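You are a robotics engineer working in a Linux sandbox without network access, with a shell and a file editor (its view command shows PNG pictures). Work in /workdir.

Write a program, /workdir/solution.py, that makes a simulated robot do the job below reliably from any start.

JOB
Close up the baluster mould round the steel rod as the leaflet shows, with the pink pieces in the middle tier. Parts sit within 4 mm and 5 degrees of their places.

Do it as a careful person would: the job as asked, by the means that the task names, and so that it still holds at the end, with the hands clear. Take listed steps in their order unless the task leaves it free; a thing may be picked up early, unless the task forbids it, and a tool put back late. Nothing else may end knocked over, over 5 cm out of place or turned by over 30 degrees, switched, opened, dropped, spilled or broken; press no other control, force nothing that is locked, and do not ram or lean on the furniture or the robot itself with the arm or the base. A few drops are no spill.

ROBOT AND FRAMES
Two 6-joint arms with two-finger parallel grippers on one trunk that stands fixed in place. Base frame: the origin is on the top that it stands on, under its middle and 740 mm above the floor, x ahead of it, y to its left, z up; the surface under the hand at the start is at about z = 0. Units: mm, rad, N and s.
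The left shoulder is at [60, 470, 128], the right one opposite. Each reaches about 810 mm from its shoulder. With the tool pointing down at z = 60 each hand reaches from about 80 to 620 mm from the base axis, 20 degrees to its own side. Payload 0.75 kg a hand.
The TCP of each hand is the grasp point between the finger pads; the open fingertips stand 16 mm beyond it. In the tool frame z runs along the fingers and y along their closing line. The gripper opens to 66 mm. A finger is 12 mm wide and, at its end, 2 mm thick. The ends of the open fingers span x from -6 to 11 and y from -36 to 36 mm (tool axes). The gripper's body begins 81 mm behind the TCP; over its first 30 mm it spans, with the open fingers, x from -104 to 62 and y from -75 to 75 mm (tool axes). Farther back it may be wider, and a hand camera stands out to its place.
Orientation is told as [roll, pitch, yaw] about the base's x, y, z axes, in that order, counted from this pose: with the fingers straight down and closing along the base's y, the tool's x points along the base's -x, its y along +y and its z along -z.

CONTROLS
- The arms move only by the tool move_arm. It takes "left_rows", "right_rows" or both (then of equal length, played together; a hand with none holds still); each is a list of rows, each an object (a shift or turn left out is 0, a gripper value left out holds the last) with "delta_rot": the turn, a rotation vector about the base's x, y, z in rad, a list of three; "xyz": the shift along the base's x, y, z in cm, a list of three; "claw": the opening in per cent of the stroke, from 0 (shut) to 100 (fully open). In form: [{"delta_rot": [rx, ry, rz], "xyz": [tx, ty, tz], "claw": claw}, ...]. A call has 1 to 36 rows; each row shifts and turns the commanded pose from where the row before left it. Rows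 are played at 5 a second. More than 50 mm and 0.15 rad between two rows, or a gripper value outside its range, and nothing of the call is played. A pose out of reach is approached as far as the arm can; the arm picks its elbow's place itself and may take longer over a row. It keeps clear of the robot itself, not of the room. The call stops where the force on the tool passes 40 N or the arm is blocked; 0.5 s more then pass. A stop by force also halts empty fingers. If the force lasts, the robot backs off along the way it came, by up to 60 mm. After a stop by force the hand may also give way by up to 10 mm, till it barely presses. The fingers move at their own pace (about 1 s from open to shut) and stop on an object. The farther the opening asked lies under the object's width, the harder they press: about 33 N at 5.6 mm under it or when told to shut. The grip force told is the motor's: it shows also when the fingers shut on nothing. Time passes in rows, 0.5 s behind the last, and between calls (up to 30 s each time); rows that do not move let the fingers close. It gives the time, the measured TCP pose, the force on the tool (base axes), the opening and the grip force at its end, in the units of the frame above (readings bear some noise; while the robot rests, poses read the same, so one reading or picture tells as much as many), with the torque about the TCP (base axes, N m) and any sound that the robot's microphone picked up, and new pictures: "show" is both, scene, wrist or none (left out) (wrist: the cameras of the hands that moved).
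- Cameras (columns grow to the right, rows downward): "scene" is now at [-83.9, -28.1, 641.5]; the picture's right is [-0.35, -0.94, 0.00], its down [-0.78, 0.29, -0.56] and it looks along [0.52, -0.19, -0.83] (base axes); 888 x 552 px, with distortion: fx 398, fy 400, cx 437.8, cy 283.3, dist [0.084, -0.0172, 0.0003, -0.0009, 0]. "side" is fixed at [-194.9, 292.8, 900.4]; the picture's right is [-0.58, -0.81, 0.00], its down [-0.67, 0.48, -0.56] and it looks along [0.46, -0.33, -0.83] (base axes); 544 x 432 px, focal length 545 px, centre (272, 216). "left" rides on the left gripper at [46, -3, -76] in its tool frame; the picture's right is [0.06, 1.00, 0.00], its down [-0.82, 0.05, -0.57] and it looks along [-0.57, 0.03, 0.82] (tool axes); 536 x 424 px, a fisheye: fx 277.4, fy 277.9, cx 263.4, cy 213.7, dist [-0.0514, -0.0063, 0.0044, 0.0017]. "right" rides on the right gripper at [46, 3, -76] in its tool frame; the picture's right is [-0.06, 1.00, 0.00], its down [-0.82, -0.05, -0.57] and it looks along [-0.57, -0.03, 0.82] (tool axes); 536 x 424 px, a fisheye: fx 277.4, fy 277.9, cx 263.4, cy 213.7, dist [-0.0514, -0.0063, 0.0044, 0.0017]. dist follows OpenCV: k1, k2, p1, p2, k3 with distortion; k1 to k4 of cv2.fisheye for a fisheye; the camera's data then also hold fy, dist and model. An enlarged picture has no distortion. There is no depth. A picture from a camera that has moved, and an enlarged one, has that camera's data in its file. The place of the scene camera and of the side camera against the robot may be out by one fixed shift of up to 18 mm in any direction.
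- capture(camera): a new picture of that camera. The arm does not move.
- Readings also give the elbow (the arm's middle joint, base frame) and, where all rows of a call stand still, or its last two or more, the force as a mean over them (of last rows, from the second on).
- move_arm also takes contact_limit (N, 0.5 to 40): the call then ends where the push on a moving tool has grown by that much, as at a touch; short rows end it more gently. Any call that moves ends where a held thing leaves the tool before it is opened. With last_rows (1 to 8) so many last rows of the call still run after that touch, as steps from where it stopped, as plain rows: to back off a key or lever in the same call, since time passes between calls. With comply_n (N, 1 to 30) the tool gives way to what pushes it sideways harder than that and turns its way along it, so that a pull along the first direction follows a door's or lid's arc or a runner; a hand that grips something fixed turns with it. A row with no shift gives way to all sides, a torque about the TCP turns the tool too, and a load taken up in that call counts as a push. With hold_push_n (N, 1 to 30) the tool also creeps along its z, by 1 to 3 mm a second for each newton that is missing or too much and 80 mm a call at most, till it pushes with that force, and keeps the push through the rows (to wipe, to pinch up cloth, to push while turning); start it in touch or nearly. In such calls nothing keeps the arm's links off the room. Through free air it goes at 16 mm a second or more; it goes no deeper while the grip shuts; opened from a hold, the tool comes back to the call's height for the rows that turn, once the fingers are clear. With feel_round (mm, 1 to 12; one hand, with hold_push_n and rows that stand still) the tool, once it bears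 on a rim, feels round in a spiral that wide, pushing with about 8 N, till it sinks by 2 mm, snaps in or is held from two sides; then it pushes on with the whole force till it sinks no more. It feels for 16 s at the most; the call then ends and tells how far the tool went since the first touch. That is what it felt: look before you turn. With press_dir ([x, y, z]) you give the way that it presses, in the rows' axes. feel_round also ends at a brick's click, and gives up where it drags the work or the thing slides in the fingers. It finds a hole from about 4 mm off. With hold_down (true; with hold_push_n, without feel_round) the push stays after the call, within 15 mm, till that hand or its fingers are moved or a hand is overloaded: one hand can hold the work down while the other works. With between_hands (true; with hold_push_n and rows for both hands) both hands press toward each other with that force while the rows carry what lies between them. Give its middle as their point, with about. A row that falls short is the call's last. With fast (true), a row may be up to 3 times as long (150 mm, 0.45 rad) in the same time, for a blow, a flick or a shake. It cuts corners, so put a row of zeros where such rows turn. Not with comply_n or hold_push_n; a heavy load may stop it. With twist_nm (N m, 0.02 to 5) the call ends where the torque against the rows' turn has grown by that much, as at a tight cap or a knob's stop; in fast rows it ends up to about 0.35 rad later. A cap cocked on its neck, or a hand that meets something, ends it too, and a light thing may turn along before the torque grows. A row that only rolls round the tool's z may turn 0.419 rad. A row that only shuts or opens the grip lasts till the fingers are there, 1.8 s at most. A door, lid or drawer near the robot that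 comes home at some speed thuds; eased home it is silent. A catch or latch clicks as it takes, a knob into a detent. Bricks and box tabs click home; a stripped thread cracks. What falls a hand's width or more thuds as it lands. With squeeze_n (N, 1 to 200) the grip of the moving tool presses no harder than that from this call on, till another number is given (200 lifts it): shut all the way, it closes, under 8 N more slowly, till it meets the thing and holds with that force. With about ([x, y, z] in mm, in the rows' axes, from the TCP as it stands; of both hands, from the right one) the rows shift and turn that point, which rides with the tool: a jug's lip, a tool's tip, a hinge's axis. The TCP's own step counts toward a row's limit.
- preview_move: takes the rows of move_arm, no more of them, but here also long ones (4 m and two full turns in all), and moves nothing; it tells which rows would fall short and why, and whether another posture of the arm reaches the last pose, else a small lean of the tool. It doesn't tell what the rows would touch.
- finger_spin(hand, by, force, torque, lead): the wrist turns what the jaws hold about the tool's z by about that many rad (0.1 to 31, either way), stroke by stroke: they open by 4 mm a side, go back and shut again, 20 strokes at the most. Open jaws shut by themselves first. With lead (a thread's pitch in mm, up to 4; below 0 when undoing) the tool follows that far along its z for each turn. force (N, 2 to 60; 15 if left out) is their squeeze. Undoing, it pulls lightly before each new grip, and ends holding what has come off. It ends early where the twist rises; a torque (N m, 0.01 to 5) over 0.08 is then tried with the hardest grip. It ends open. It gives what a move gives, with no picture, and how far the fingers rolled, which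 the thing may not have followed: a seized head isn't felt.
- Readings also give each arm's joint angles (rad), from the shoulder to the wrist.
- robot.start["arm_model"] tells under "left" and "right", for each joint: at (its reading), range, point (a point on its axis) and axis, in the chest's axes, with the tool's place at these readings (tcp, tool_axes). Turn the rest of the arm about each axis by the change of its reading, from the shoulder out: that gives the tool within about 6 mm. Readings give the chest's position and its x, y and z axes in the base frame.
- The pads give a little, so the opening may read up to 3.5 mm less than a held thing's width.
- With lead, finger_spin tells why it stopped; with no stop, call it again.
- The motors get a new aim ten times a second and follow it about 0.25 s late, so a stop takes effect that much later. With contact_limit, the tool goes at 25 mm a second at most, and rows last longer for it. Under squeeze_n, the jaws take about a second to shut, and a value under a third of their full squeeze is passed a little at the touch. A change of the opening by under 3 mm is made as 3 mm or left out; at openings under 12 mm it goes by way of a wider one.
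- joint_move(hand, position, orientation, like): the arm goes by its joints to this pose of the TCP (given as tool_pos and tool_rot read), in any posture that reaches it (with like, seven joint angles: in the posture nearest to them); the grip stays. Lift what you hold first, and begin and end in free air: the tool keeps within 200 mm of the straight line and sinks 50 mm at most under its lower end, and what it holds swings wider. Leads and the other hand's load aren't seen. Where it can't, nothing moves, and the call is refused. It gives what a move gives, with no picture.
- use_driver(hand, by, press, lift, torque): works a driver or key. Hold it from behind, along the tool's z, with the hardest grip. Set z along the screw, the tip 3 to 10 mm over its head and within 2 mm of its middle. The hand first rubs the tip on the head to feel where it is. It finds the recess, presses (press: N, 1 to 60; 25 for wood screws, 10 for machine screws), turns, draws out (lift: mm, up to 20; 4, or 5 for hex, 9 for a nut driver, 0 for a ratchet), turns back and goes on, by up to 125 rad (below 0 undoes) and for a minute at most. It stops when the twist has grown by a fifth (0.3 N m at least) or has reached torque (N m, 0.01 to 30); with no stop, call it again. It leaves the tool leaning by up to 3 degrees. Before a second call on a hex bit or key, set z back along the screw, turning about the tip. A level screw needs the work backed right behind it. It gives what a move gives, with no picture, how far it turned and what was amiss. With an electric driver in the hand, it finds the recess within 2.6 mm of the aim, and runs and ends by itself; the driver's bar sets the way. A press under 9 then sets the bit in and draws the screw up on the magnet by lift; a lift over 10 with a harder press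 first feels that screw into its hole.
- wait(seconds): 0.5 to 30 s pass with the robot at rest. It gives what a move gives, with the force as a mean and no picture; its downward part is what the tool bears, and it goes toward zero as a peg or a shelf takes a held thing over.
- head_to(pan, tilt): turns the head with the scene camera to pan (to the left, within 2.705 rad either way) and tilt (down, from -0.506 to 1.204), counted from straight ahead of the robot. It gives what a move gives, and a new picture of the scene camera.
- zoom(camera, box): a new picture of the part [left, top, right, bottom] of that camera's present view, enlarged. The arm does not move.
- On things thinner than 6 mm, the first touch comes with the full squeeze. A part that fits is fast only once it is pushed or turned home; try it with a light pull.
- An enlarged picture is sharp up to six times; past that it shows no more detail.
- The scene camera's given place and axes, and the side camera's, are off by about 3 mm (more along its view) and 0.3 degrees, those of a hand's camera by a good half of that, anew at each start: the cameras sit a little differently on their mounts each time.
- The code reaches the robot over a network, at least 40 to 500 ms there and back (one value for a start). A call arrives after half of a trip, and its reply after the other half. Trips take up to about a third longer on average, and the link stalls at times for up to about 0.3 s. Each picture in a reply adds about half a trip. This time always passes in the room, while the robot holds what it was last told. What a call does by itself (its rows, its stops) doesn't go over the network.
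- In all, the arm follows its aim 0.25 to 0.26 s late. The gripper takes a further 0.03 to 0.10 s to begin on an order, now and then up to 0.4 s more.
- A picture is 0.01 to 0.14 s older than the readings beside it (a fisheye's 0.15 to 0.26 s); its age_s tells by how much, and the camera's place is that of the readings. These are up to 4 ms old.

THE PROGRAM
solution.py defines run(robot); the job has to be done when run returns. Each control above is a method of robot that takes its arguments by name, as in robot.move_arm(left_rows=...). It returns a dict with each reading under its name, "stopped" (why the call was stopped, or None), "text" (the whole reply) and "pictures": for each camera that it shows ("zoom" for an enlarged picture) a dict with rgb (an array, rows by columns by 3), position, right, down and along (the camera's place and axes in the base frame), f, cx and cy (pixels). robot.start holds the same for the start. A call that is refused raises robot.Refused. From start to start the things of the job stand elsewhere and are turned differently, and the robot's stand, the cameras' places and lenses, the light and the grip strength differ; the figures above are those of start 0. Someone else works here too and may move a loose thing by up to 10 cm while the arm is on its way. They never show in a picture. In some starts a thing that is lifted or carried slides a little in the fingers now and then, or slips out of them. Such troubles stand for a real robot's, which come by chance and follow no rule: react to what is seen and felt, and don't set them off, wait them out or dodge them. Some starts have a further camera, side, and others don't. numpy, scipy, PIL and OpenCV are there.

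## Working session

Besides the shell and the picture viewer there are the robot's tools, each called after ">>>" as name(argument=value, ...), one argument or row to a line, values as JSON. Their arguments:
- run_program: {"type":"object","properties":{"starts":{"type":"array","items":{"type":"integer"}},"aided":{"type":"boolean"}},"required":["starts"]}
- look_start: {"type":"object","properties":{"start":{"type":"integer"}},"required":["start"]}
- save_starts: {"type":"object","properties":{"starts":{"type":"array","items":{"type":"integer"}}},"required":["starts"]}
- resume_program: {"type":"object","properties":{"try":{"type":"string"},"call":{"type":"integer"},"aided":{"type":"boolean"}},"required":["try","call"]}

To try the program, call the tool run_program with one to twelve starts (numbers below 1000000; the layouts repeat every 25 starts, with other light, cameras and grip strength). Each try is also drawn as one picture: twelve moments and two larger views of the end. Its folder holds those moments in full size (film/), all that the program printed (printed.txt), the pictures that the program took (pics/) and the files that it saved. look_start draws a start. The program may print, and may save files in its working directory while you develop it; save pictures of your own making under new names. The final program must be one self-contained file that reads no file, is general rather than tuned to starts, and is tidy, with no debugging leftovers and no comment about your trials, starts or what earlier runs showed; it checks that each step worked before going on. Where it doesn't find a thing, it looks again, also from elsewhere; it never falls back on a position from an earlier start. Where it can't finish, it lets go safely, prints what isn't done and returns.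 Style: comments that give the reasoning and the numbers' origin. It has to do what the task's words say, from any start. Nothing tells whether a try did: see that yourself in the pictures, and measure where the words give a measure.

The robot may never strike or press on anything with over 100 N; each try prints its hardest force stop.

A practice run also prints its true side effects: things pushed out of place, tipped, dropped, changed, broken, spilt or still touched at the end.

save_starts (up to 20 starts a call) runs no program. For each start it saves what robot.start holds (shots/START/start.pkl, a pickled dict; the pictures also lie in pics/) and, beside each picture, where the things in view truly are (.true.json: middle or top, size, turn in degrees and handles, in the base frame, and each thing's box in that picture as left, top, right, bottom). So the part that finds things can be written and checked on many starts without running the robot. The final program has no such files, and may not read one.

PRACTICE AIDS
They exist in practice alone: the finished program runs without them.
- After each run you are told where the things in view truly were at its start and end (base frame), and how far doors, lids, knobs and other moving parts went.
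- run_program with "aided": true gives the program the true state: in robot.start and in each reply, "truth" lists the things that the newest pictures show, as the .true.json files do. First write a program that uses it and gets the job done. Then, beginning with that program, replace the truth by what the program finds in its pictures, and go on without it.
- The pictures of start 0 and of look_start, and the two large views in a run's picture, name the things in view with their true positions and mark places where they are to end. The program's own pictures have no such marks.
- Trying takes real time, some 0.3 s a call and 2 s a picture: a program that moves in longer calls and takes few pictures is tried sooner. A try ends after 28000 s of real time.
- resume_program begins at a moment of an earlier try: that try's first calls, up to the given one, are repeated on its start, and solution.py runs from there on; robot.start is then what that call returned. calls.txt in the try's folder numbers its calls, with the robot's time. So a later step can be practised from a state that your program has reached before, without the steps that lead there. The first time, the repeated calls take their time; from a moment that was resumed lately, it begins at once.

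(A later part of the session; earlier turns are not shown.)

```bash
cd /workdir && cat dev/c_vision.py
```

```text
# ----------------------------------------------------------------------------- pictures
# Hue (degrees), saturation and value of each paint, in a picture scaled so that the table is grey at 1.
PAINTS = {
    "white": ((-60, 300), (0, 0.13), (1.35, 9)),
    "paper": ((-60, 300), (0, 0.13), (1.5, 9)),
    "pink": ((-14, 11), (0.17, 0.6), (0.7, 9)),
    "orange": ((8, 29), (0.63, 1), (0.4, 9)),
    "brown": ((13, 31), (0.33, 0.63), (0.4, 1.5)),
    "yellow": ((32, 58), (0.3, 1), (0.6, 9)),
    "green": ((100, 160), (0.14, 1), (0.3, 9)),
    "blue": ((198, 238), (0.18, 1), (0.3, 9)),
    "steel": ((-60, 300), (0, 0.3), (0.55, 9)),
}


def table_grey(picture):
    """The camera's cast: the middle colour where the grey table lies, without the black arms in front of it."""
    view = View(picture)
    pixels = view.project(lattice((100, -400, 0), (520, 400, 0), 8))
    colours = sample(view.smooth, pixels[view.shows(pixels)])
    brightness = colours.sum(1)
    return np.median(colours[brightness > 0.6 * np.percentile(brightness, 70)], 0)


class View:
    """One picture and its camera. `frame` moves the camera's told place into the frame worked in."""

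    def __init__(self, picture, frame=np.eye(4), grey=(96, 88, 84)):
        axes = np.stack([picture[k] for k in ("right", "down", "along")], 1)
        self.T = frame @ pose(picture["position"], Rotation.from_matrix(axes).as_matrix())
        self.focal = np.array([picture["f"], picture.get("fy", picture["f"])])
        self.centre = np.array([picture["cx"], picture["cy"]]) - 0.5  # pixel centres count from 0
        self.dist = np.asarray(picture.get("dist", np.zeros(5)), float)
        self.fisheye = picture.get("model") == "fisheye"
        self.rgb = np.ascontiguousarray(picture["rgb"][..., :3])
        self.size = np.array(self.rgb.shape[1::-1])
        self.smooth = cv2.GaussianBlur(self.rgb.astype(np.float32), (0, 0), 0.8)
        self.hsv = cv2.cvtColor(self.smooth / np.float32(grey), cv2.COLOR_RGB2HSV)
        self.hsv[..., 0] = (self.hsv[..., 0] + 60) % 360 - 60
        self.gaps = {}

    @property
    def eye(self):
        return self.T[:3, 3]

    def moved(self, move):
        view = copy.copy(self)
        view.T = move @ self.T
        return view

    def paint(self, colour):
        low, high = np.array(PAINTS[colour], float).T
        return cv2.inRange(self.hsv, low, high) > 0

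    def edge_gaps(self, colour):
        """For each of 8 directions, every pixel's distance from the nearest such edge that borders this paint."""
        if colour not in self.gaps:
            dx, dy = (cv2.Sobel(self.smooth, cv2.CV_32F, *d) for d in ((1, 0), (0, 1)))
            channel = (dx * dx + dy * dy).argmax(-1)[..., None]
            dx, dy = (np.take_along_axis(d, channel, -1)[..., 0] for d in (dx, dy))
            edges = cv2.Canny(dx.astype(np.int16), dy.astype(np.int16), 12, 24, L2gradient=True) > 0
            painted = cv2.morphologyEx(self.paint(colour).astype(np.uint8), cv2.MORPH_OPEN, np.ones((2, 2)))
            edges &= cv2.dilate(painted, np.ones((9, 9))) > 0
            angle = np.arctan2(dy, dx)
            kinds = [edges & (abs(wrap(angle - k * np.pi / 8, np.pi)) < 0.35) for k in range(8)]
            self.gaps[colour] = np.stack([cv2.distanceTransform((~e).astype(np.uint8), cv2.DIST_L2, 3) for e in kinds])
        return self.gaps[colour]

    def project(self, points):
        q = (points - self.eye) @ self.T[:3, :3]
        k = self.dist
        if self.fisheye:
            r = np.maximum(radius_of(q), 1e-9)
            t = np.arctan2(r, q[..., 2])
            s = np.minimum(t * t, 2.0)
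            xy = q[..., :2] * (t * (1 + s * (k[0] + s * (k[1] + s * (k[2] + s * k[3])))) / r)[..., None]
        else:
            xy = q[..., :2] / np.maximum(q[..., 2:], 1.0)
            x, y = xy[..., 0], xy[..., 1]
            s = np.minimum(x * x + y * y, 3.0)
            skew = np.stack([2 * k[2] * x * y + k[3] * (s + 2 * x * x), 2 * k[3] * x * y + k[2] * (s + 2 * y * y)], -1)
            xy = xy * (1 + s * (k[0] + s * (k[1] + s * k[4])))[..., None] + skew
        return xy * self.focal + self.centre

    def shows(self, pixels, margin=4):
        inside = np.all((pixels > margin) & (pixels < self.size - 1 - margin), -1)
        if self.fisheye:  # the lens draws a circle as wide as the picture
            inside &= np.linalg.norm(pixels - self.centre, axis=-1) < self.size[0] / 2 - margin
        return inside

    def rays(self, pixels):
        K = np.array([[self.focal[0], 0, self.centre[0]], [0, self.focal[1], self.centre[1]], [0, 0, 1]])
        undo = cv2.fisheye.undistortPoints if self.fisheye else cv2.undistortPoints
        xy = undo(np.asarray(pixels, float).reshape(-1, 1, 2), K, self.dist)[:, 0]
        return np.c_[xy, np.ones(len(xy))] @ self.T[:3, :3].T

    def on_level(self, pixels, z):
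        rays = self.rays(pixels)
        return self.eye + rays * (z - self.eye[2]) / np.minimum(rays[:, 2:], -1e-3)

    def scale(self, point):
        """Pixels a millimetre at this point."""
        return self.focal[0] / norm(point - self.eye)


def sample(image, pixels):
    grid = pixels.reshape(len(pixels), -1, 2).astype(np.float32)
    values = cv2.remap(image, grid[..., 0], grid[..., 1], cv2.INTER_LINEAR, borderMode=cv2.BORDER_REPLICATE)
    return values.reshape(pixels.shape[:-1] + image.shape[2:])


RAY_STEPS = np.r_[0.6, 1.2, 2, 3, np.arange(4.5, 30, 1.5), np.arange(30, 130, 3.0), np.arange(130, 250, 6.0),
                  np.arange(250, 560, 20.0)]


def unhidden(points, eye, bodies):
    """Which points no body, given as (shape, pose), hides from the eye."""
    length = np.linalg.norm(eye - points, axis=1, keepdims=True)
    rays = (eye - points) / length
    free = np.ones(len(points), bool)
    for shape, T in bodies:
        # Only the steps inside a ball round the body are tested.
        toward = apply(T, shape.middle) - points
        nearest = np.sum(toward * rays, 1, keepdims=True)
        chord = (shape.reach + 1) ** 2 - np.sum(toward ** 2, 1, keepdims=True) + nearest ** 2
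        ray, step = np.nonzero(((RAY_STEPS - nearest) ** 2 < chord) & (RAY_STEPS < 0.85 * length) & free[:, None])
        free[ray[shape.solid(apply(inv(T), points[ray] + rays[ray] * RAY_STEPS[step, None]))]] = False
    return free


class Edges:
    """The edges of a part that one view can see, with how they move in the picture when the part does."""

    def __init__(self, view, shape, T, others, about):
        points, tangents = shape.edges(apply(inv(T), view.eye))
        world = apply(T, points)
        keep = view.shows(view.project(world))
        keep[keep] = unhidden(world[keep], view.eye, [(shape, T)] + list(others))
        world, tangents = world[keep], tangents[keep] @ T[:3, :3].T
        along = view.project(world + 0.5 * tangents) - view.project(world - 0.5 * tangents)
        length = np.linalg.norm(along, axis=1)
        clear = length > 0.25 * view.scale(about)  # an edge seen end on tells nothing
        self.view, self.local, world = view, points[keep][clear], world[clear]
        self.pixels = view.project(world)
        self.along = along[clear] / length[clear, None]
        self.normal = self.along @ np.array([[0.0, 1.0], [-1.0, 0.0]])
        shift = np.stack([view.project(world + 0.5 * e) - view.project(world - 0.5 * e) for e in np.eye(3)], -1)
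        self.motion = np.concatenate([shift, np.cross((world - about)[:, None], shift)], -1)
        self.across = np.einsum("nk,nkj->nj", self.normal, self.motion)

    def peaks(self, span):
        """Colour steps within `span` pixels across each edge point: their offsets, and weights from 0 to 1."""
        offsets = np.arange(-span - 2, span + 3, dtype=float)
        grid = (self.pixels[:, None, None] + offsets[:, None, None] * self.normal[:, None, None]
                + np.array([-3, -1.5, 0, 1.5, 3])[:, None] * self.along[:, None, None])
        profile = sample(self.view.smooth, grid).mean(2)
        slope = np.linalg.norm(profile[:, 2:] - profile[:, :-2], axis=-1)
        before, here, after = slope[:, :-2], slope[:, 1:-1], slope[:, 2:]
        top = (here > before) & (here >= after)
        fine = 0.5 * (before - after) / np.minimum(before - 2 * here + after, -1e-6)
        # Grain and the table's streaks give steps of up to about 6 grey levels.
        return offsets[2:-2] + np.where(top, fine, 0), np.where(top, here ** 4 / (here ** 4 + 8.0 ** 4), 0)


class Fit:
    """A part's pose, the share of its visible edges that the picture bears out, and their number."""

    def __init__(self, T, support=0.0, count=0):
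        self.T, self.support, self.count = T, support, count

    def good(self, least=0.62):
        """A right fit has 0.7 to 0.9 of its edges borne out; the rest are too faint to see."""
        return self.support >= least and self.count >= 20


def spread(shift, turn_degrees):
    """How far a guess may be off along and about x, y, z (one sigma)."""
    return np.maximum(np.r_[np.broadcast_to(shift, 3), np.radians(np.broadcast_to(turn_degrees, 3))], 1e-5)


def refine(sights, about, sigma, drift=0.0, widths=(3.0, 2.0, 1.4, 1.0)):
    """Pull edges onto the nearest colour steps, by up to two rigid moves round the point `about`.

    A sight is (view, shape, pose, what may hide it, signs). The signs say how each move shifts that shape against
    that camera: +1 for the move of the part itself, -1 for the move of the hand that carries the camera.
    `sigma` holds the moves softly to zero, or to -`drift`. Returns the moves and a Fit for each sight.
    """
    moves = [np.eye(4)] * (len(sigma) // 6)
    fits = [Fit(sight[2]) for sight in sights]
    for width in widths:
        seen = []
        for fit, (view, shape, T, others, signs) in zip(fits, sights):
            for move, sign in zip(moves, signs):
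                T = {1: move, 0: np.eye(4), -1: inv(move)}[sign] @ T
            edges = Edges(view, shape, T, others, about)
            fit.support, fit.count = 0.0, len(edges.pixels)
            if fit.count:
                seen.append((fit, np.kron(signs, edges.across), *edges.peaks(int(3 * width) + 1)))
        step = np.zeros(len(sigma))
        for _ in range(8):
            stiffness, pull = np.diag(sigma ** -2.0), -(drift + step) / sigma ** 2
            for fit, J, offsets, strength in seen:
                miss = offsets - (J @ step)[:, None]
                likely = strength * np.exp(-0.5 * (miss / width) ** 2)
                best = np.arange(len(J)), likely.argmax(1)
                weighted = J.T * likely[best] / 1.5 ** 2  # points on one edge share their error: 1.5 pixels each
                stiffness, pull = stiffness + weighted @ J, pull + weighted @ miss[best]
                fit.support = float(likely[best].mean())
            step += np.linalg.solve(stiffness, pull)
        moves = [nudged(move, part, about) for move, part in zip(moves, step.reshape(-1, 6))]
        drift = drift + step
    return moves, fits


def polish(view, shape, T, sigma, others=(), drift=0.0, widths=(3.0, 2.0, 1.4, 1.0)):
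    """`refine` for one part in one picture."""
    (move,), (fit,) = refine([(view, shape, T, others, (1,))], apply(T, shape.middle), sigma, drift, widths)
    fit.T = move @ T
    return fit


def search(view, shape, guess, sigma, others=(), pivot=None):
    """Fits of the part round a rough guess, best first: an annealed swarm of poses on the edge maps, then `refine`.

    The guess's turn is uncertain about `pivot`, which for a hand's camera is the hand and not the part.
    """
    about = apply(guess, shape.middle)
    edges = Edges(view, shape, guess, others, about)
    if len(edges.pixels) < 12:
        return [Fit(guess)]
    rng = np.random.default_rng(len(edges.pixels))
    some = rng.permutation(len(edges.pixels))[:160]
    pixels, motion = edges.pixels[some], edges.motion[some].reshape(-1, 6)
    kind = np.round(np.arctan2(edges.normal[some, 1], edges.normal[some, 0]) * 8 / np.pi).astype(int) % 8
    gaps = view.edge_gaps(shape.colour)
    root = np.diag(sigma)
    if pivot is not None:
        root[:3, 3:] = np.cross(root[3:, 3:].T, about - pivot).T
    # Stir the swarm by equal amounts in the picture, whichever way the pose changes.
    stiffness = root.T @ motion.T @ motion @ root / len(pixels)

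    def merit(swarm, width):
        at = pixels + (swarm @ root.T @ motion.T).reshape(len(swarm), -1, 2)
        u, v = np.moveaxis(np.clip(np.round(at), 0, view.size - 1).astype(int), -1, 0)
        return (1 / (1 + (gaps[kind, v, u] / width) ** 2)).mean(1) - 0.004 * (swarm ** 2).sum(1)

    swarm = rng.normal(size=(4000, 6)) * 1.2
    swarm[0] = 0
    widths = np.geomspace(np.clip(0.3 * np.sqrt(np.trace(stiffness)), 3, 14), 1.8, 9)
    score = merit(swarm, widths[0])
    tribes = []
    while len(tribes) < 6 and score.max() > -9:
        tribes.append(swarm[score.argmax()])
        apart = swarm - tribes[-1]
        score[np.einsum("ni,ij,nj->n", apart, stiffness, apart) < (1.5 * widths[0]) ** 2] = -10
    found = []
    for leader in tribes:
        kin = leader[None]
        for width in widths:
            stir = np.linalg.cholesky(np.linalg.inv(stiffness / (0.55 * width) ** 2 + 4 * np.eye(6)))
            kin = np.r_[kin, kin[rng.integers(len(kin), size=300)] + rng.normal(size=(300, 6)) @ stir.T]
            score = merit(kin, width)
            kin = kin[np.argsort(-score)[:10]]
        found.append((score.max(), kin[0]))
    found.sort(key=lambda f: -f[0])
    loose = np.sqrt((root ** 2).sum(1))
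    fits = [polish(view, shape, nudged(guess, root @ step, about), loose, others, root @ step, (4, 3, 2, 1.4, 1))
            for step in [np.zeros(6)] + [step for _, step in found[:3]]]
    return sorted(fits, key=lambda fit: -fit.support)


def silhouette(pixels, size):
    """The patch that these closely set pixels cover."""
    patch = np.zeros(size[::-1], np.uint8)
    patch[tuple(pixels[np.all((pixels >= 0) & (pixels < size), 1)].T[::-1])] = 1
    return cv2.morphologyEx(patch, cv2.MORPH_CLOSE, np.ones((5, 5)))


def patches(view, colour):
    """Where a wide picture may show a thing of this paint."""
    value = view.hsv[..., 2]
    if colour == "white":  # in an arm's shadow white is no brighter than the lit table, so compare it nearby
        return (view.hsv[..., 1] < 0.13) & (value > 1.35 / 80 * cv2.medianBlur(np.uint8(value * 80), 81).clip(55))
    if colour == "steel":  # as grey as the table, the rod shows only as a streak of gleam and shade, 4 pixels wide
        return view.paint(colour) & (abs(value * 80 / cv2.medianBlur(np.uint8(value * 80), 11).clip(40) - 1) > 0.08)
    if colour == "paper":  # fill in the drawings
        return cv2.morphologyEx(view.paint(colour).astype(np.uint8), cv2.MORPH_CLOSE, np.ones((1, 45)))
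    return view.paint(colour)


def sightings(view, shape, stances, within, known=()):
    """Rough poses of a part in a wide picture, best first: its silhouette is slid over its paint.

    `stances` are the poses tried, all round the origin; `within` tells which places on the table count.
    What the `known` bodies cover is left out.
    """
    rim = 300
    mask = patches(view, shape.colour)
    mask = np.pad(mask.astype(np.float32), rim, constant_values=0.4)  # what can't be seen speaks neither way
    for other, T in known:
        pixels = np.round(view.project(apply(T, other.filling))).astype(int) + rim
        mask[silhouette(pixels, view.size + 2 * rim) > 0] = 0.25
    level = apply(stances[0], shape.middle)[2]
    cell = int(np.clip(0.7 * shape.reach, 24, 60))
    found = []
    for u in range(0, view.size[0], cell):
        for v in range(0, view.size[1], cell):
            centre = view.on_level([u + cell / 2, v + cell / 2], level)[0]
            if (mask[rim + v:rim + v + cell, rim + u:rim + u + cell] > 0.5).mean() < 0.08 or not within(centre, 100):
                continue
            for stance in stances:
                middle = apply(stance, shape.middle)
                T = shifted(stance, (centre - middle) * [1, 1, 0])
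                pixels = np.round(view.project(apply(T, shape.filling))).astype(int)
                low, high = pixels.min(0) - 6, pixels.max(0) + 7
                slide = int(0.75 * cell)
                window = mask[max(rim + low[1] - slide, 0):rim + high[1] + slide,
                              max(rim + low[0] - slide, 0):rim + high[0] + slide]
                if window.shape != tuple(high - low + 2 * slide)[::-1]:
                    continue
                inside = silhouette(pixels - low, high - low)
                around = cv2.dilate(inside, np.ones((9, 9))) - inside
                weights = inside / inside.sum() - 0.8 * around / around.sum()  # a neighbour may fill a bit of the rim
                score = cv2.matchTemplate(window, weights.astype(np.float32), cv2.TM_CCORR)
                _, best, _, at = cv2.minMaxLoc(score)
                middle = apply(T, shape.middle)
                there = view.on_level(view.project(middle) + at - slide, middle[2])[0]
                if best > 0.3 and within(there, 0):
                    found.append((best, shifted(T, there - middle)))
    return sorted(found, key=lambda f: -f[0])


class Head:
    """The scene camera. `frame` takes out the error of its told place, once the base has been seen."""

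    def __init__(self, robot):
        self.robot, self.frame = robot, np.eye(4)
        self.picture = self.first = robot.start["pictures"]["scene"]
        self.home = self.angles = tuple(robot.start["head pan, tilt"])
        self.grey = table_grey(self.picture)

    @property
    def last(self):
        return View(self.picture, self.frame, self.grey)

    def wide(self, angles):
        """A new picture with the head at this pan and tilt."""
        if angles == self.angles:
            reply = self.robot.capture(camera="scene")
        else:
            reply = self.robot.head_to(pan=float(angles[0]), tilt=float(angles[1]))
        self.picture, self.angles = reply["pictures"]["scene"], angles
        return self.last

    def settle(self, frame):
        """Take the present view, with this correction, as the usual one."""
        self.frame, self.first, self.home = frame, self.picture, self.angles

    def face(self, part):
        """Have a part in view, if possible with the head as it was when `frame` was measured."""
        view, angles = View(self.first, self.frame), self.home
        if view.shows(view.project(apply(part.T, part.shape.points))).mean() < 0.8:
            toward = part.middle - view.eye
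            angles = (np.arctan2(toward[1], toward[0]), min(np.arctan2(-toward[2], radius_of(toward)), 1.2))
        if angles != self.angles:
            self.wide(angles)

    def close(self, *bodies):
        """An enlarged picture round some parts: six times, which is still sharp, or as much as holds them."""
        view = self.last
        pixels = view.project(np.concatenate([apply(T, shape.points) for shape, T in bodies]))
        low, high = pixels.min(0) - 14, pixels.max(0) + 14
        size = np.round(view.size * np.clip(((high - low) / view.size).max(), 1 / 6, 1))
        corner = np.round(np.clip((low + high - size) / 2, 0, view.size - size))
        reply = self.robot.zoom(camera="scene", box=[int(v) for v in np.r_[corner, corner + size]])
        return View(reply["pictures"]["zoom"], self.frame, self.grey)
```

```bash
cd /workdir && sed -n 255,440p dev/g_job.py
```

```text
                if self.missing(shape):
                    found = [Part(name, shape, T) for T in self.find(view, shape, self.missing(shape), upset)]
                    (self.others if shape is HOLDER else self.loose).extend(found)
            if not any(map(self.missing, NAMES)):
                break
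        if self.missing(ROD):
            self.loose += self.find_rod(upset)

    # ------------------------------------------------------------------------- measuring
    def settle(self, arm, wrist, scene, free, marks, of_part=STILL, of_hand=STILL):
        """Fit some parts and the hand to both cameras at once, after a first move of the first part and the hand.

        `free` maps each part to its leeway. The scene camera sees these parts in the room; the hand's camera sees
        them, and the `marks`, from the hand. Returns the merit, the first part's own merit, the poses and the hand.
        """
        part = next(iter(free))
        hand, view = of_hand @ arm.true, wrist.moved(of_hand)
        poses = {thing: of_part @ thing.T if thing is part else thing.T for thing in self.things}
        sights = []
        for thing in [*free, *marks]:
            around = [(other.shape, T) for other, T in poses.items() if other is not thing]
            signs = [int(thing is other) for other in free]
            sights.append((view, thing.shape, poses[thing], around + [(Hand(arm.opening, ()), hand)], signs + [-1]))
            if thing in free:
                sights.append((scene, thing.shape, poses[thing], around + arm.bodies(hand, arm.opening), signs + [0]))
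        sigma = np.concatenate([*free.values(), spread(3, 1)])  # the hand's error changes that much on a short move
        moves, fits = refine(sights, apply(poses[part], part.shape.middle), sigma)
        found = {thing: move @ poses[thing] for thing, move in zip(free, moves)}
        return merit_of(fits), merit_of(fits[:2]), found, moves[-1] @ hand

    def hand_moves(self, arm, wrist, mark, sigma):
        """Moves of the hand that would explain where its camera sees a mark."""
        hidden = bodies(self.besides(mark)) + [(Hand(arm.opening, ()), arm.true)]
        return [mark.T @ inv(fit.T) for fit in search(wrist, mark.shape, mark.T, sigma, hidden, arm.true[:3, 3])]

    def sight_loose(self, arm, part, rough, play=None, marks=None, guesses=(STILL,)):
        """Measure a part that isn't held, and the hand against it and its neighbours.

        After a long way (`rough`) the hand may be 20 mm and 6 degrees from its reading, so it is first searched for.
        """
        wrist, scene = arm.look(), self.head.close((part.shape, part.T))
        if marks is None:
            marks = [thing for thing in self.besides(part) if thing.shape not in (ROD, LEAFLET)]
            marks = sorted(marks, key=lambda thing: norm(thing.middle - part.middle))[:2]
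        fallen = part.shape is ROD and abs(part.T[2, 2]) < 0.9
        if play is None and part.shape is ROD:
            play = spread(2, 1) if fallen else leeway(part, 0.5, 0.7, 1)
        elif play is None:
            play = leeway(part, (1, 1, 0.3), 0.1, 1)
        free = {part: play}
        best = max((self.settle(arm, wrist, scene, free, marks, guess) for guess in guesses), key=first)
        if rough or best[1] < 0.75:
            hidden = bodies(self.besides(part)) + arm.bodies()
            moved = search(scene, part.shape, part.T, 3 * play, hidden)[0].T @ inv(part.T)
            moves = [STILL]
            for mark in [part, *marks[:1]]:
                moves += self.hand_moves(arm, wrist, mark, spread(9, 2.5) if rough else spread(4, 1.2))[:2]
            for move in moves:
                best = max(best, self.settle(arm, wrist, scene, free, marks, moved, move),
                           self.settle(arm, wrist, scene, free, marks, STILL, move), key=first)
            if fallen and rough:  # one camera alone hardly tells how steeply it is propped
                views = scene, wrist.moved(best[3] @ inv(arm.true))
                T = max(rests(part.T, scene, bodies(self.besides(part))),
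                        key=lambda T: sum(polish(view, ROD, T, play, hidden).support for view in views))
                trial = self.settle(arm, wrist, scene, free, marks, T @ inv(part.T), best[3] @ inv(arm.true))
                best = max(best, trial, key=first)
        _, merit, found, hand = best
        if merit < needed(part.shape, 0.58):
            raise Setback(f"the {part.name} isn't where it should be")
        part.T = found[part]
        arm.is_at(hand)

    def slides(self, arm, wrist, rough):
        """The likeliest poses of the held part in the hand, by the hand's camera alone.

        Between the pads a part can slide along the tool's x and z and turn about its y, but hardly otherwise.
        The rod can also run a long way down through them, which only its two ends show.
        """
        def worth(fit):
            return fit.support - doubt(fit.T, arm.held)

        part, view, play = arm.load, wrist.moved(inv(arm.true)), spread((5, 1, 5), (2, 7, 2))
        hidden = [] if rough else [(shape, inv(arm.true) @ T) for shape, T in bodies(self.besides(part))]
        hidden.append((Hand(arm.opening, ()), STILL))
        runs = -np.sign(part.T[2, 2]) * np.arange(0, 81 if part.shape is ROD else 1, 16)
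        fits = [max(search(view, part.shape, arm.held @ pose(UP * run), play, hidden, 10 * UP), key=worth)
                for run in runs]
        fits.sort(key=worth, reverse=True)
        return [fit.T for fit in fits[:2] if worth(fit) > worth(fits[0]) - 0.05]

    def sight_held(self, arm, rough, near=(), marks=()):
        """Measure the part in the fingers, in the room and in the hand, together with the `near` parts of the stack."""
        def worth(trial):
            merit, _, found, hand = trial
            return merit - doubt(inv(hand) @ found[part], arm.held)

        wrist, part, shape = arm.look(), arm.load, arm.load.shape
        scene = self.head.close(*bodies([part] if rough else [part, *near]))
        free = {part: leeway(part, 3, 3, 3), **{thing: leeway(thing, (0.7, 0.7, 0.2), 0.3, 0.6) for thing in near}}
        best = self.settle(arm, wrist, scene, free, marks)
        if rough or shape is ROD or min(best[:2]) < 0.75:
            slides = self.slides(arm, wrist, rough)
            sigma = spread(7, 2) if rough else spread(2.5, 0.8)
            hidden = bodies(self.besides(part)) + arm.bodies()
            by_marks = [self.hand_moves(arm, wrist, mark, sigma)[0] for mark in [*near, *marks][:1]]
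            far = abs(between(arm.held, slides[0]) / spread(2, 2)).max() > 1
            for T in [arm.true @ slid for slid in slides] + [part.T] * int(far):
                for move in [STILL, search(scene, shape, T, sigma, hidden)[0].T @ inv(T), *by_marks]:
                    trial = self.settle(arm, wrist, scene, free, marks, move @ T @ inv(part.T), move)
                    best = max(best, trial, key=worth)
        _, merit, found, hand = best
        if merit < needed(shape, 0.5):
            raise Setback(f"the {part.name} isn't seen in the fingers")
        for thing, T in found.items():
            thing.T = T
        arm.held = inv(hand) @ part.T
        arm.is_at(hand)

    # ------------------------------------------------------------------------- moving
    def travel(self, arm, goal, gap=None):
        points = hand_points(max(arm.opening, gap or 0), arm.load and arm.load.shape, arm.held)
        arm.sweep(route(arm, arm.q, goal, Room(self.besides(arm.load)), points), gap)

    def park(self, arm):
        if abs(arm.q - PARKED).max() > 0.15:
            self.travel(arm, PARKED)

    def pick(self, plan):
        """Close in on a part in three stages, with a look before each; then lift it and see how it sits."""
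        arm, part, way = plan.arm, plan.part, plan.way
        part.T = plan.start
        self.head.face(part)
        self.travel(arm, arm.joints(part.T @ plan.grasp @ pose((0, 0, -STANDOFF))), way.gap)
        self.sight_loose(arm, part, True)
        poised = plan.grasp @ pose((0, 0, -32))
        for _ in range(3):
            arm.move(part.T @ poised, 2.5, tries=2)
            self.sight_loose(arm, part, False)
            if arm.miss(part.T @ poised)[0] < 6:  # the open fingers have 7 mm or more to spare on each side
                break
        arm.move(part.T @ plan.grasp, 1.5, pace=10)
        self.sight_loose(arm, part, False)
        if arm.miss(part.T @ plan.grasp)[0] > 1.8:
            arm.move(part.T @ plan.grasp, 1.3)
        if arm.miss(part.T @ plan.grasp)[0] > 10:  # the pads, 12 mm wide, would only catch an edge
            raise Setback(f"the fingers don't get round the {part.name}")
        arm.take(plan)
        clear = part.bottom + way.lift
        for _ in range(3):  # further, if it slides down in the fingers meanwhile
            arm.move(shifted(arm.true, UP * (clear - part.bottom)), 6, pace=8)
            self.sight_held(arm, False)
            if part.bottom > clear - 18:
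                return

    def set_down(self, arm, T):
        """Stand the held part on the table at this pose; by the readings alone if the cameras don't make it out."""
        self.travel(arm, arm.joints(shifted(T, UP * HANDLING[arm.load.shape].lift) @ inv(arm.held)))
        self.head.face(arm.load)
        with suppress(Setback):  # a stop means that it has touched down early
            for height, pace in ((8, 10), (-3, 3)):  # in the end the soft arm presses it down lightly
                with suppress(Setback):
                    self.sight_held(arm, height > 0)
                if arm.load:
                    arm.follow(arm.line(shifted(T, UP * height) @ inv(arm.held), pace), learn=height > 0)
        if arm.load:
            arm.let_go()
            arm.draw_back()

    def put_away(self, plan):
        """Put a held part back, or on a free spot. The rod goes back in its holder only if it can't be laid flat."""
        arm, part, back = plan.arm, plan.part, plan.start
        room, eye = Room(self.besides(part)), self.head.last.eye
        spots = [pose(spot) @ heading @ plan.way.rest for spot in self.free_spots(part) for heading in turns(8)]
        for place in [back] * (part.shape is not ROD) + spots:
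            for _, turn, _, _ in ways_to_put(arm, part.shape, plan.way, inv(arm.held), place, None, room, eye):
                return self.set_down(arm, place @ turn)
        for holder in self.others:
            if holder.shape is HOLDER and part.shape is ROD and abs(back[2, 2]) > 0.9:
                back = shifted(back, (holder.middle - apply(back, ROD.middle)) * [1, 1, 0])
        self.set_down(arm, back)

    def regroup(self, upset):
        """Get both hands out of the way, with whatever they hold, and see how things stand."""
        for arm in self.arms:
            fingers = apply(arm.true, Hand(arm.opening).finger_points())
            if not arm.load and Room(self.things).gaps(fingers).min() < 15:
```

```bash
cd /workdir && cat dev/f_plan.py
```

```text
# ----------------------------------------------------------------------------- planning
class Part:
    def __init__(self, name, shape, T):
        self.name, self.shape, self.T = name, shape, T

    @property
    def middle(self):
        return apply(self.T, self.shape.middle)

    @property
    def bottom(self):
        return apply(self.T, self.shape.points)[:, 2].min()


def bodies(parts):
    return [(part.shape, part.T) for part in parts]


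class Room:
    """What an arm must keep off: the table, the robot's own stands and a box round each part."""

    # The camera's pole with its foot, and each arm's foot plate and turret, measured on pictures.
    STANDS = [((-50, -50, 0), (50, 50, 70)), ((-60, -25, 0), (25, 25, 700))] + [
        ((60 - r, y - r, 0), (60 + r, y + r, top)) for y in (-470, 470) for r, top in ((100, 20), (75, 180))]

    def __init__(self, parts):
        boxes = [(np.eye(4), low, high) for low, high in self.STANDS]
        boxes += [(part.T, low, high) for part in parts for low, high in part.shape.boxes]
        self.frames = np.array([inv(T @ pose(np.add(low, high) / 2)) for T, low, high in boxes])
        self.halves = np.array([np.subtract(high, low) / 2 for _, low, high in boxes])

    def gaps(self, points):
        """Each point's distance from the nearest box; below zero inside one."""
        local = points @ self.frames[:, :3, :3].transpose(0, 2, 1) + self.frames[:, None, :3, 3]
        beyond = abs(local) - self.halves[:, None]
        return (np.linalg.norm(beyond.clip(0), axis=-1) + beyond.max(-1).clip(None, 0)).min(0)

    def clearance(self, arm, q, points):
        """The least room round the forearm (40 mm thick each way) and these points of the tool frame."""
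        placed = apply(arm.corrected(arm.chain.forward(q)), points)
        forearm = np.linspace(*arm.chain.links(q), 12)
        return min(self.gaps(placed).min(), placed[:, 2].min(), self.gaps(forearm).min() - 40)


BODY = Hand(0).body_points()


def hand_points(opening, shape=None, held=None):
    """Points on the hand, and on a part that it holds, in the tool frame."""
    load = [apply(held, box_points(low, high, 14)) for low, high in shape.boxes] if shape else []
    return np.concatenate([Hand(opening).finger_points(), BODY, *load])


def route(arm, start, goal, room, points, margin=28.0):
    """Postures that lead to `goal` as low as keeps `margin` of room: the readings may be 20 mm out on the way.

    The hand rises at both ends to one level, and is drawn in there as far as the arm's reach or the room asks.
    """
    def least(a, b):
        count = int(abs(b - a).max() / 0.04) + 2
        return min(room.clearance(arm, q, points) for q in np.linspace(a, b, count))

    @cache
    def via(end, level, tuck):
        """The raised posture at one end, and the room to spare on the way up. An end may itself be in a tight spot."""
        q = (start, goal)[end]
        T, inward = arm.chain.forward(q), -np.array([np.cos(q[0]), np.sin(q[0]), 0])
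        up = arm.chain.inverse(shifted(T, UP * max(level - T[2, 3], 0) + inward * tuck), q)
        if arm.chain.slack(up) < min(0.02, arm.chain.slack(q) - 0.01):
            return up, -np.inf
        return up, least(q, up) - min(margin, room.clearance(arm, q, points) - 2)

    lowest = min(arm.chain.forward(q)[2, 3] for q in (start, goal))
    tucks = (0, 50, 110, 180, -60)
    options = [(level, a, b) for level in np.arange(lowest, 420, 25) for a in tucks for b in tucks]
    best = (-0.5 * margin, None)
    for level, a, b in sorted(options, key=lambda option: option[0] + 0.4 * (abs(option[1]) + abs(option[2]))):
        vias, spares = zip(via(0, level, a), via(1, level, b))
        if min(spares) > best[0] + 1:
            spare = min(*spares, least(*vias) - margin)
            if spare >= 0:
                return [*vias, goal]
            best = max(best, (spare - 1, [*vias, goal]), key=first)
    if best[1] is None:
        raise Setback(f"the {arm.side} arm finds no clear way")
    return best[1]


def leaning(tips, lean, camera_up):
    """A grasp that closes along y with the fingertips at `tips`, the hand leaning toward +x by `lean` degrees."""
    R = rot([0, np.radians(lean), 0]) @ FINGERS_DOWN
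    if (lean >= 0) != camera_up:
        R = R @ rot(UP * np.pi)
    return pose(np.array(tips) - 16 * R[:, 2], R)


def turns(count):
    return [flat(0, 0, 0, 2 * np.pi * k / count) for k in range(count)]


def end_over_end(shape):
    """The half turn about y that swaps a part's top and foot."""
    return nudged(STILL, np.array([0, 0, 0, 0, np.pi, 0]), shape.middle)


def resting(shape, roll=0, pitch=0):
    """A part rolled about x, then pitched about y (degrees), lying on the table with its middle over the origin."""
    part = Part("", shape, pose(rotation=Rotation.from_euler("xy", (roll, pitch), degrees=True).as_matrix()))
    return shifted(part.T, -np.r_[part.middle[:2], part.bottom])


# How a kind of part is taken and put. grasps: (tool pose in the part's frame, cost). gap: the opening on the way
# in. width: what the opening reads in a good grip, the part's width less the pads' give. alike: turns that leave
# the part looking the same. lift: how far it goes straight up when picked. If it is only shifted, it is let go at
# the pose `rest` and comes to lie at `lands`.
Handling = namedtuple("Handling", "grasps gap width alike lift rest lands", defaults=(None, None))


def half_handling():
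    """A half is taken at one end, between its parting face and its back: no other flat faces fit the fingers.

    The tips go to the middle of what the cavity leaves of the parting face, 6 mm below the spigot.
    """
    grasps = [(leaning((side * (41 - lean / 40), 22, 36), side * lean, up), abs(lean - 28) / 20 + 0.8 * (not up))
              for side in (1, -1) for lean in (4, 12, 20, 28, 36, 44) for up in (True, False)]
    return Handling(grasps, 60, (40, 47), [STILL, end_over_end(WHITE)], 45, resting(WHITE))


def lug_handling(shape):
    """A frame or the plate is taken across a lug; the tips stay 4 mm above the table."""
    grasps = [(leaning((69, 0, 4), lean, up), abs(lean - 25) / 30 + 0.2 * (not up))
              for lean in (0, 8, 16, 24, 32, 40) for up in (True, False)]
    return Handling(grasps, 42, (17, 23), turns(2), 40, resting(shape))


def spout_handling():
    """The spout is taken across its cone, with the pads past the middle."""
    grasps = [(leaning((-lean / 8, 0, 20), lean, up), abs(lean - 25) / 30 + 0.5 * (not up))
              for lean in (10, 20, 30, 40) for up in (True, False)]
    return Handling(grasps, 66, (45, 53), turns(12), 40, resting(SPOUT))


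def rod_handling():
    """The rod is taken low down and from the side, so that its top passes the hand's body and camera."""
    grasps = [(leaning((-3, 0, height), lean, False), abs(lean - 40) / 20 + (height - 70) / 30)
              for lean in (30, 35, 40, 45, 50) for height in (70, 80, 90)]
    # These are steep enough to take it off the table, wherever it has room beside it.
    grasps += [(leaning((-3, 0, height), lean, up), 3 + lean / 30 + abs(height - 95) / 50)
               for lean in (50, 58, 66) for height in (70, 95, 120, 145, 165) for up in (True, False)]
    return Handling(grasps, 34, (3.5, 9), turns(24) + [end_over_end(ROD) @ turn for turn in turns(24)], 62,
                    resting(ROD, 0, 90))


HANDLING = {WHITE: half_handling(), PINK: half_handling(), FRAME: lug_handling(FRAME), PLATE: lug_handling(PLATE),
            SPOUT: spout_handling(), ROD: rod_handling()}


def turning(shape, rolls, tips, **changes):
    """For a part that has fallen by one of these `rolls`: a hand that leans 45 degrees can give it a quarter turn."""
    grasps = [(inv(resting(shape, roll)) @ leaning(tips, lean, up), abs(lean - 45) / 20 + 0.3 * (not up))
              for roll in rolls for lean in (5, 21, 29, 37, 45, 53, 61) for up in (True, False)]
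    return HANDLING[shape]._replace(grasps=grasps, **changes)


# The usual grasps also take a half that stands on its end, and a rod or spout that lies on its side. So a half on
# its face or back is stood on its end, held between top and foot; a spout on its rim is laid on its cone, which
# tapers by 6 degrees. The plate on its top is raised on a lug to 15 degrees past upright, and tips over.
TURNING = {shape: turning(shape, (90, -90), (30, 0, 24), gap=66, width=(46, 53), rest=resting(shape, 0, -90))
           for shape in (WHITE, PINK)}
TURNING[SPOUT] = turning(SPOUT, (180,), (-4, 0, 12), rest=resting(SPOUT, 180, -96))
TURNING[PLATE] = turning(PLATE, (180,), (69, 0, 6), rest=pose((70, 0, 0)) @ resting(PLATE, 180, -105),
                         lands=resting(PLATE))
STANDOFF = 75  # mm back along the fingers, where the hand first looks at a part


# Which arm takes which part how. A `cost` of 1 is a mild drawback, such as a lean 20 degrees off the best one.
# `start` is the part's pose as the grasp counts it, and `turn` takes the frame of `seat` to that count. `entry` is
# where the part arrives, as a shift in the seat's frame. `step` is the leaflet's step that this does, or None if
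# the part is only shifted on the table.
Plan = namedtuple("Plan", "cost arm part way grasp start seat turn entry step")


def strain(arm, poses):
    """The cost of holding the hand at these poses, which follow one another, and the first posture."""
    postures = [arm.joints(poses[0])]
    for T in poses[1:]:
        postures.append(arm.joints(T, postures[-1]))
    slack = min(map(arm.chain.slack, postures))
    return (np.inf if slack < 0.06 else 6 * max(0.3 - slack, 0)), postures


def crowding(room, arm, q, opening, target=None):
    """The cost of having little room round the fingers and the hand's body.

    Guided by its camera the hand comes within 2 mm at the fingers and 6 mm at its body; three times that is ample.
    """
    hand = arm.corrected(arm.chain.forward(q))
    fingers = apply(hand, Hand(opening).finger_points())
    dip = -fingers[:, 2].min()
    if dip > 6.5:  # a tip's corner may touch the table: the soft arm rides up on it
        return np.inf
    fingers = room.gaps(fingers).min()
    body = room.clearance(arm, q, BODY)
    if target is not None:
        body = min(body, Room([target]).gaps(apply(hand, BODY)).min())
    if fingers < 0.5 or body < 6:
        return np.inf
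    return max(5 - fingers, 0) / 2.5 + max(10 - fingers, 0) / 20 + max(20 - body, 0) / 8 + 2 * max(dip - 4, 0)


def blindness(eye, arm, shape, T, hand):
    """The share of a part that the hand and its forearm hide from the scene camera."""
    points = apply(T, shape.filling[::len(shape.filling) // 61])
    return 1 - unhidden(points, eye, arm.bodies(hand, 25)).mean()


def entries(step, grasp):
    """Where a part may arrive, 30 mm or more clear of the stack, as shifts in its seat's frame.

    A half comes from behind, since its cavity is open toward the rod. It may come from one side to spare the arm's
    reach, but only so far from its free end's side that the finger passes the rod by 10 mm.
    """
    if step is None:
        return [(0, 0, 45)]
    if step.shape in (WHITE, PINK):
        return [(x * np.sign(grasp[0, 3]), 48, 38) for x in (0, 45, -25)]
    return [(0, 0, 58)] if step.shape is ROD else [(0, 0, max(232 - step.height, 44))]  # the rod ends at 200


def arriving(T, seat, entry):
    return shifted(T, rot(UP * yaw_of(seat)) @ entry)


def from_above(way, T, grasp):
    """The turns of a part at T with which this grasp points the fingers down, give or take 70 degrees."""
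    return [turn for turn in way.alike if (T @ turn @ grasp)[2, 2] < -0.34]


def ways_to_put(arm, shape, way, grasp, seat, step, room, eye):
    """For one grasp: (cost, the turn of the seat, the entry, the posture there)."""
    for turn in from_above(way, seat, grasp):
        hand = seat @ turn @ grasp
        for entry in entries(step, turn @ grasp):
            cost, postures = strain(arm, [hand @ pose((0, 0, -50)), hand, arriving(hand, seat, entry)])
            if cost < np.inf:
                cost += crowding(room, arm, postures[1], np.mean(way.width) + 4) + 0.5 * abs(postures[1][3])
            if cost < np.inf:
                yield cost + 3 * blindness(eye, arm, shape, seat, hand) + abs(entry[0]) / 300, turn, entry, postures[-1]


def ways_to_take(arm, part, way, grasp, room, eye):
    """For one grasp: (cost, the part, its pose turned as the grasp counts it, the posture there)."""
    for turn in from_above(way, part.T, grasp):
        hand = part.T @ turn @ grasp
        cost, postures = strain(arm, [hand @ pose((0, 0, -STANDOFF)), hand, shifted(hand, UP * way.lift)])
        if cost < np.inf:
            cost += crowding(room, arm, postures[1], way.gap, part) + 0.3 * abs(postures[1][3])
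        if cost < np.inf:
            cost += max(25 - room.clearance(arm, postures[0], hand_points(way.gap)), 0) / 5
            yield cost + blindness(eye, arm, part.shape, part.T, hand), part, part.T @ turn, postures[1]


def plans(arms, parts, way, seat, step, things, eye, mates=()):
    """Every way to bring one of these like parts to the seat. A finger may brush its `mates` there."""
    whole = Room([thing for thing in things if thing not in mates])
    rooms = [Room([thing for thing in things if thing is not part]) for part in parts]
    found = []
    for arm in arms:
        for grasp, grasp_cost in way.grasps:
            takes = [take for part, room in zip(parts, rooms)
                     for take in ways_to_take(arm, part, way, grasp, room, eye)]
            puts = list(ways_to_put(arm, parts[0].shape, way, grasp, seat, step, whole, eye)) if takes else []
            for take_cost, part, start, q in takes if puts else ():
                costs = [put[0] + 0.25 * abs(put[3] - q).max() for put in puts]
                _, turn, entry, _ = puts[np.argmin(costs)]
                cost = grasp_cost + take_cost + min(costs)
                found.append(Plan(cost, arm, part, way, grasp, start, seat, turn, entry, step))
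    return found
```

```bash
cd /workdir && cat dev/e_arm.py dev/a_base.py
```

```text
class Setback(Exception):
    """Something went wrong that a fresh look and another try may mend."""


def claw(gap):
    return float(np.clip(gap / 0.66, 0, 100))


def rows_through(poses):
    steps = [between(a, b) for a, b in zip(poses, poses[1:])]
    return [{"xyz": (step[:3] / 10).tolist(), "delta_rot": step[3:].tolist()} for step in steps]


def sag(q):
    """What shoulder and elbow must be led by (rad) to bear the arm's weight; a fit to commands and readings."""
    upper, fore = np.sin(q[1]), np.sin(q[1] + q[2])
    return np.array([0, -14 * upper - 9 * fore, -8 * fore, 0, 0, 0]) * 1e-3


class Friction:
    """How far each joint trails its command beyond its sag: `middle` plus or minus `half`, by the way it last slid.

    Both drift with posture and load, so a small Kalman filter per joint follows them.
    """

    HALF = np.array([2.5, 15, 6, 1.5, 2, 1]) * 1e-3  # rad, from slow steps to and fro
    NOISE = np.array([1.5, 2, 2.2, 3, 2.5, 3.5]) * 1e-3

    def __init__(self):
        self.state = np.c_[np.zeros(6), self.HALF]
        self.doubt = np.array([np.diag([0.008, 0.35 * h]) ** 2 for h in self.HALF])

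    def lead(self, way):
        return self.state[:, 0] + way * self.state[:, 1]

    def unsettle(self, middle, half=0.0):
        self.doubt[:, 0, 0] += np.square(middle)
        self.doubt[:, 1, 1] += np.square(half * self.HALF)

    def learn(self, way, lag, travel):
        self.unsettle(0.0008 + 0.02 * np.minimum(travel, 0.3), 0.04 + 0.5 * np.minimum(travel, 0.3))
        for j in np.flatnonzero(way):
            h = np.array([1.0, way[j]])
            gain = self.doubt[j] @ h / (h @ self.doubt[j] @ h + self.NOISE[j] ** 2)
            self.state[j] += gain * np.clip(lag[j] - h @ self.state[j], -0.025, 0.025)  # more is an obstacle
            self.doubt[j] -= np.outer(gain, h @ self.doubt[j])
        self.state[:, 1] = np.clip(self.state[:, 1], 0.2 * self.HALF, 2.2 * self.HALF)


class Arm:
    """One arm. `read` is the tool's pose by the motors, `true` the same corrected by the last pictures."""

    def __init__(self, robot, side):
        self.robot, self.side = robot, side
        self.chain = Chain(robot.start, side)
        self.friction = Friction()
        self.load = None  # the part in the fingers
        self.held, self.width = np.eye(4), 0  # its pose in the tool frame, and the opening when it was gripped
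        self.error = np.zeros(6)
        self.note(robot.start)
        self.command = self.chain.forward(self.q + sag(self.q))
        self.grey = table_grey(robot.start["pictures"][side])

    def note(self, reply):
        turn = Rotation.from_euler("xyz", reply[self.side + "_tool_rot"]).as_matrix()
        self.read = pose(reply[self.side + "_tool_pos"], turn @ FINGERS_DOWN)
        self.q = self.chain.inverse(self.read)
        self.opening = reply[self.side + "_opening"]
        self.reply = reply

    @property
    def true(self):
        return self.corrected(self.read)

    def corrected(self, read):
        return nudged(read, self.error, read[:3, 3])

    def to_read(self, true):
        return nudged(true, -self.error, true[:3, 3])

    def is_at(self, true):
        self.error = between(self.read, true)

    def play(self, commands, gap=None):
        """Send the commanded joint angles as rows; a step too long for one row is split."""
        poses = [self.command]
        for goal in map(self.chain.forward, commands):
            last, step = poses[-1], between(poses[-1], goal)
            count = int(max(norm(step[:3]) / 48, norm(step[3:]) / 0.145)) + 1
            poses += [blend(last, goal, (k + 1) / count) for k in range(count)]
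        for at in range(0, len(poses) - 1, 36):
            rows = rows_through(poses[at:at + 37])
            if gap is not None:
                rows[0]["claw"] = claw(gap)
            self.send(rows, poses[at + len(rows)])

    def can_follow(self, postures):
        """Ask the robot, which also knows where the arm would meet its own body."""
        legs = zip([self.q] + postures, postures)
        path = np.concatenate([np.linspace(a, b, 36 // len(postures) + 1)[1:] for a, b in legs])
        rows = rows_through([self.command] + [self.chain.forward(q) for q in path])
        try:
            return "fall short" not in self.robot.preview_move(**{self.side + "_rows": rows})["text"]
        except self.robot.Refused:  # over two full turns in all
            return False

    def send(self, rows, command, **options):
        """One call, whose rows end at `command`. A stop, a row out of reach or a lost part ends what was planned."""
        reply = self.robot.move_arm(**{self.side + "_rows": rows}, **options)
        self.note(reply)
        self.command = command
        short = "out of reach" in reply["text"]
        if reply["stopped"] or short:  # the robot then counts on from where the arm is
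            self.command = self.read if reply["stopped"] else self.chain.forward(self.led(self.q, 0))
        if self.load:
            self.load.T = self.true @ self.held
            if self.opening < 0.7 * self.width:
                self.load = None
                raise Setback("it left the fingers")
        if reply["stopped"] or short:
            raise Setback(reply["stopped"] or f"the {self.side} arm can't reach there")
        return reply

    def led(self, q, way):
        return q + sag(q) + self.friction.lead(way)

    def follow(self, path, gap=None, learn=True):
        """Go through the joint angles of `path`, leading each joint by its sag and friction."""
        began, last, way, commands = self.q, self.q, np.zeros(6), []
        for q in path:
            moving = abs(q - last) > 0.0005
            way = np.where(moving, np.sign(q - last), way)
            last = np.where(moving, q, last)
            commands.append(self.led(q, way))
        peak = commands[-1]
        # A joint left at the edge of its friction band creeps on; nearer the middle it stays put.
        self.play(commands + [peak, peak, self.led(path[-1], 0.3 * way)], gap)
        if learn:
            self.friction.learn(way, peak - sag(self.q) - self.q, abs(self.q - began))

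    def joints(self, true, near=np.zeros(6)):
        return self.chain.inverse(self.to_read(true), near)

    def line(self, true, pace):
        """Joint angles along the straight way to a pose, `pace` mm a row."""
        start, path = self.true, [self.q]
        step = between(start, true)
        count = int(max(norm(step[:3]), 250 * norm(step[3:])) / pace) + 1
        for k in range(count):
            path.append(self.joints(blend(start, true, (k + 1) / count), path[-1]))
        if min(map(self.chain.slack, path[1:])) < min(self.chain.slack(self.q), 0) - 0.02:
            raise Setback(f"the {self.side} arm can't reach there")
        return path[1:]

    def sweep(self, postures, gap=None):
        """Go by the joints through `postures`: 28 mm or 0.13 rad a row, with a pause that keeps each corner."""
        path = [self.q]
        for q in postures:
            step = between(self.chain.forward(path[-1]), self.chain.forward(q))
            count = int(max(norm(step[:3]) / 28, abs(q - path[-1]).max() / 0.13, abs(q - path[-1])[0] / 0.07)) + 1
            path += list(np.linspace(path[-1], q, count + 1)[1:]) + [q]
        self.follow(path[1:], gap)
        if abs(self.q - postures[-1]).max() > 0.15:
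            raise Setback(f"the {self.side} arm fell short of its goal")

    def miss(self, true, point=(0, 0, 16)):
        """How far a point of the tool frame (mm) and the tool's turn (degrees) are from a pose."""
        return norm(apply(true, point) - apply(self.true, point)), np.degrees(norm(between(self.true, true)[3:]))

    def move(self, true, within=2.0, pace=20, point=(0, 0, 16), tries=3):
        """Go straight to a pose, and correct till the readings have `point` that near its goal."""
        for _ in range(tries):
            self.follow(self.line(true, pace))
            shift, turn = self.miss(true, point)
            if shift > 25:  # friction leaves 15 mm at the most
                raise Setback(f"something holds the {self.side} arm back")
            # Friction reads as up to 11 N upward; with more, the hand stands on something and mustn't press on.
            if (shift < within and turn < 0.3 + 0.3 * within) or self.reply[self.side + "_ft_force"][2] > 13:
                return

    def wriggle(self, true, sway, point):
        """Go to a pose while `point` circles twice, up to `sway` mm wide. At 1.6 s a circle the arm keeps up."""
        share = np.arange(1, 19) / 18
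        angle = 4.5 * np.pi * share
        circle = sway * np.minimum(1, 5 * np.minimum(share, 1 - share)) * np.array([np.cos(angle), np.sin(angle)])
        path = self.q + np.minimum(1, 1.8 * share)[:, None] * (self.joints(true, self.q) - self.q)
        self.follow(path + circle.T @ self.chain.swaying(self.q, point), learn=False)

    def grip(self, gap):
        self.send([{"claw": claw(gap)}, {}], self.command, squeeze_n=200)  # 200 lifts any limit

    def take(self, plan):
        """Shut the fingers on a part. The opening tells whether they have it as planned."""
        self.grip(0)
        shut = self.opening
        if not plan.way.width[0] < shut < plan.way.width[1]:
            self.grip(plan.way.gap)
            raise Setback(f"the fingers shut to {shut} mm on the {plan.part.name}")
        self.load, self.held, self.width = plan.part, inv(self.true) @ plan.part.T, shut
        aside = (self.held @ plan.grasp)[1, 3]  # the pads centre it, to within the 1.5 mm that their camera is off
        self.held[1, 3] -= aside - np.clip(aside, -1.5, 1.5)
        self.friction.unsettle(0.004)

    def let_go(self, wider=9, softly=False):
        """First the spring is taken out of the joints, and `softly` also out of the pads, so that nothing jumps."""
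        self.play([self.led(self.q, 0)] * 2)
        self.load = None
        if softly:
            self.send([{}] * 8, self.command, squeeze_n=2)
        self.grip(self.opening + wider)
        self.friction.unsettle(0.004)

    def sink(self):
        """Straight down till the load touches something: the last resort before letting go."""
        with suppress(Setback):
            drop = -self.load.bottom - 10
            path = [shifted(self.command, UP * z) for z in np.linspace(0, drop, 31)]
            self.send(rows_through(path), path[-1], contact_limit=12)

    def draw_back(self):
        self.move(self.true @ pose((0, 0, -50)), 8, pace=6, tries=1)

    def bodies(self, hand=None, opening=None):
        """The hand at this pose and its forearm, as things that hide others."""
        if hand is None:
            hand, opening = self.true, self.opening
        elbow, wrist = self.chain.links(self.joints(hand))
        turn = Rotation.align_vectors([elbow - wrist], [UP])[0].as_matrix()
        return [(Hand(opening), hand), (Forearm, pose(wrist, turn))]

    def view(self, picture):
        return View(picture, self.true @ inv(self.read), self.grey)

    def look(self):
        return self.view(self.send([{}], self.command, show="wrist")["pictures"][self.side])


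"""Close the baluster mould round its steel rod, in the leaflet's order, with the pink halves in the middle tier.

The fits have about 1 mm of play, while the soft arms lie some millimetres and degrees from where they read. So
nothing is done by the readings alone: edge models of the parts are fitted to the scene camera's enlarged picture
and the hand camera's picture at once, which tells where the part, its seat and the hand truly are. Each step is
planned, picked, fitted, let go and looked at. After a setback the hands draw back, everything is sought afresh,
and the step is planned again. Lengths are in mm, angles in rad unless degrees are named; poses are 4 x 4 matrices.
"""
import copy
from collections import namedtuple
from contextlib import suppress
from functools import cache
from itertools import islice

import cv2
import numpy as np
from scipy.spatial.transform import Rotation

UP = np.array([0.0, 0.0, 1.0])
STILL = np.eye(4)


# ----------------------------------------------------------------------------- poses
def rot(vector):
    return Rotation.from_rotvec(np.asarray(vector, float)).as_matrix()


def rotvec(matrix):
    return Rotation.from_matrix(matrix).as_rotvec()


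def pose(position=(0, 0, 0), rotation=None):
    T = np.eye(4)
    T[:3, 3] = position
    if rotation is not None:
        T[:3, :3] = rotation
    return T


def flat(x, y, z, yaw):
    return pose((x, y, z), rot(UP * yaw))


def inv(T):
    return pose(-T[:3, :3].T @ T[:3, 3], T[:3, :3].T)


def apply(T, points):
    return np.asarray(points, float) @ T[:3, :3].T + T[:3, 3]


def shifted(T, shift):
    return pose(T[:3, 3] + shift, T[:3, :3])


def nudged(T, step, about):
    """T shifted by step[:3] and turned by step[3:] round the point `about`, in the outer frame."""
    R = rot(step[3:])
    return pose(about + R @ (T[:3, 3] - about) + step[:3], R @ T[:3, :3])


def between(A, B):
    """The shift and the turn that take pose A to pose B."""
    return np.r_[B[:3, 3] - A[:3, 3], rotvec(B[:3, :3] @ A[:3, :3].T)]


def blend(A, B, share):
    return nudged(A, between(A, B) * share, A[:3, 3])


def yaw_of(T):
    return np.arctan2(T[1, 0], T[0, 0])


def tilt_of(T):
    return np.degrees(np.arccos(np.clip(T[2, 2], -1, 1)))


def wrap(angle, period=2 * np.pi):
    return (angle + period / 2) % period - period / 2


def norm(vector):
    return float(np.linalg.norm(vector))


def first(pair):
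    return pair[0]
```

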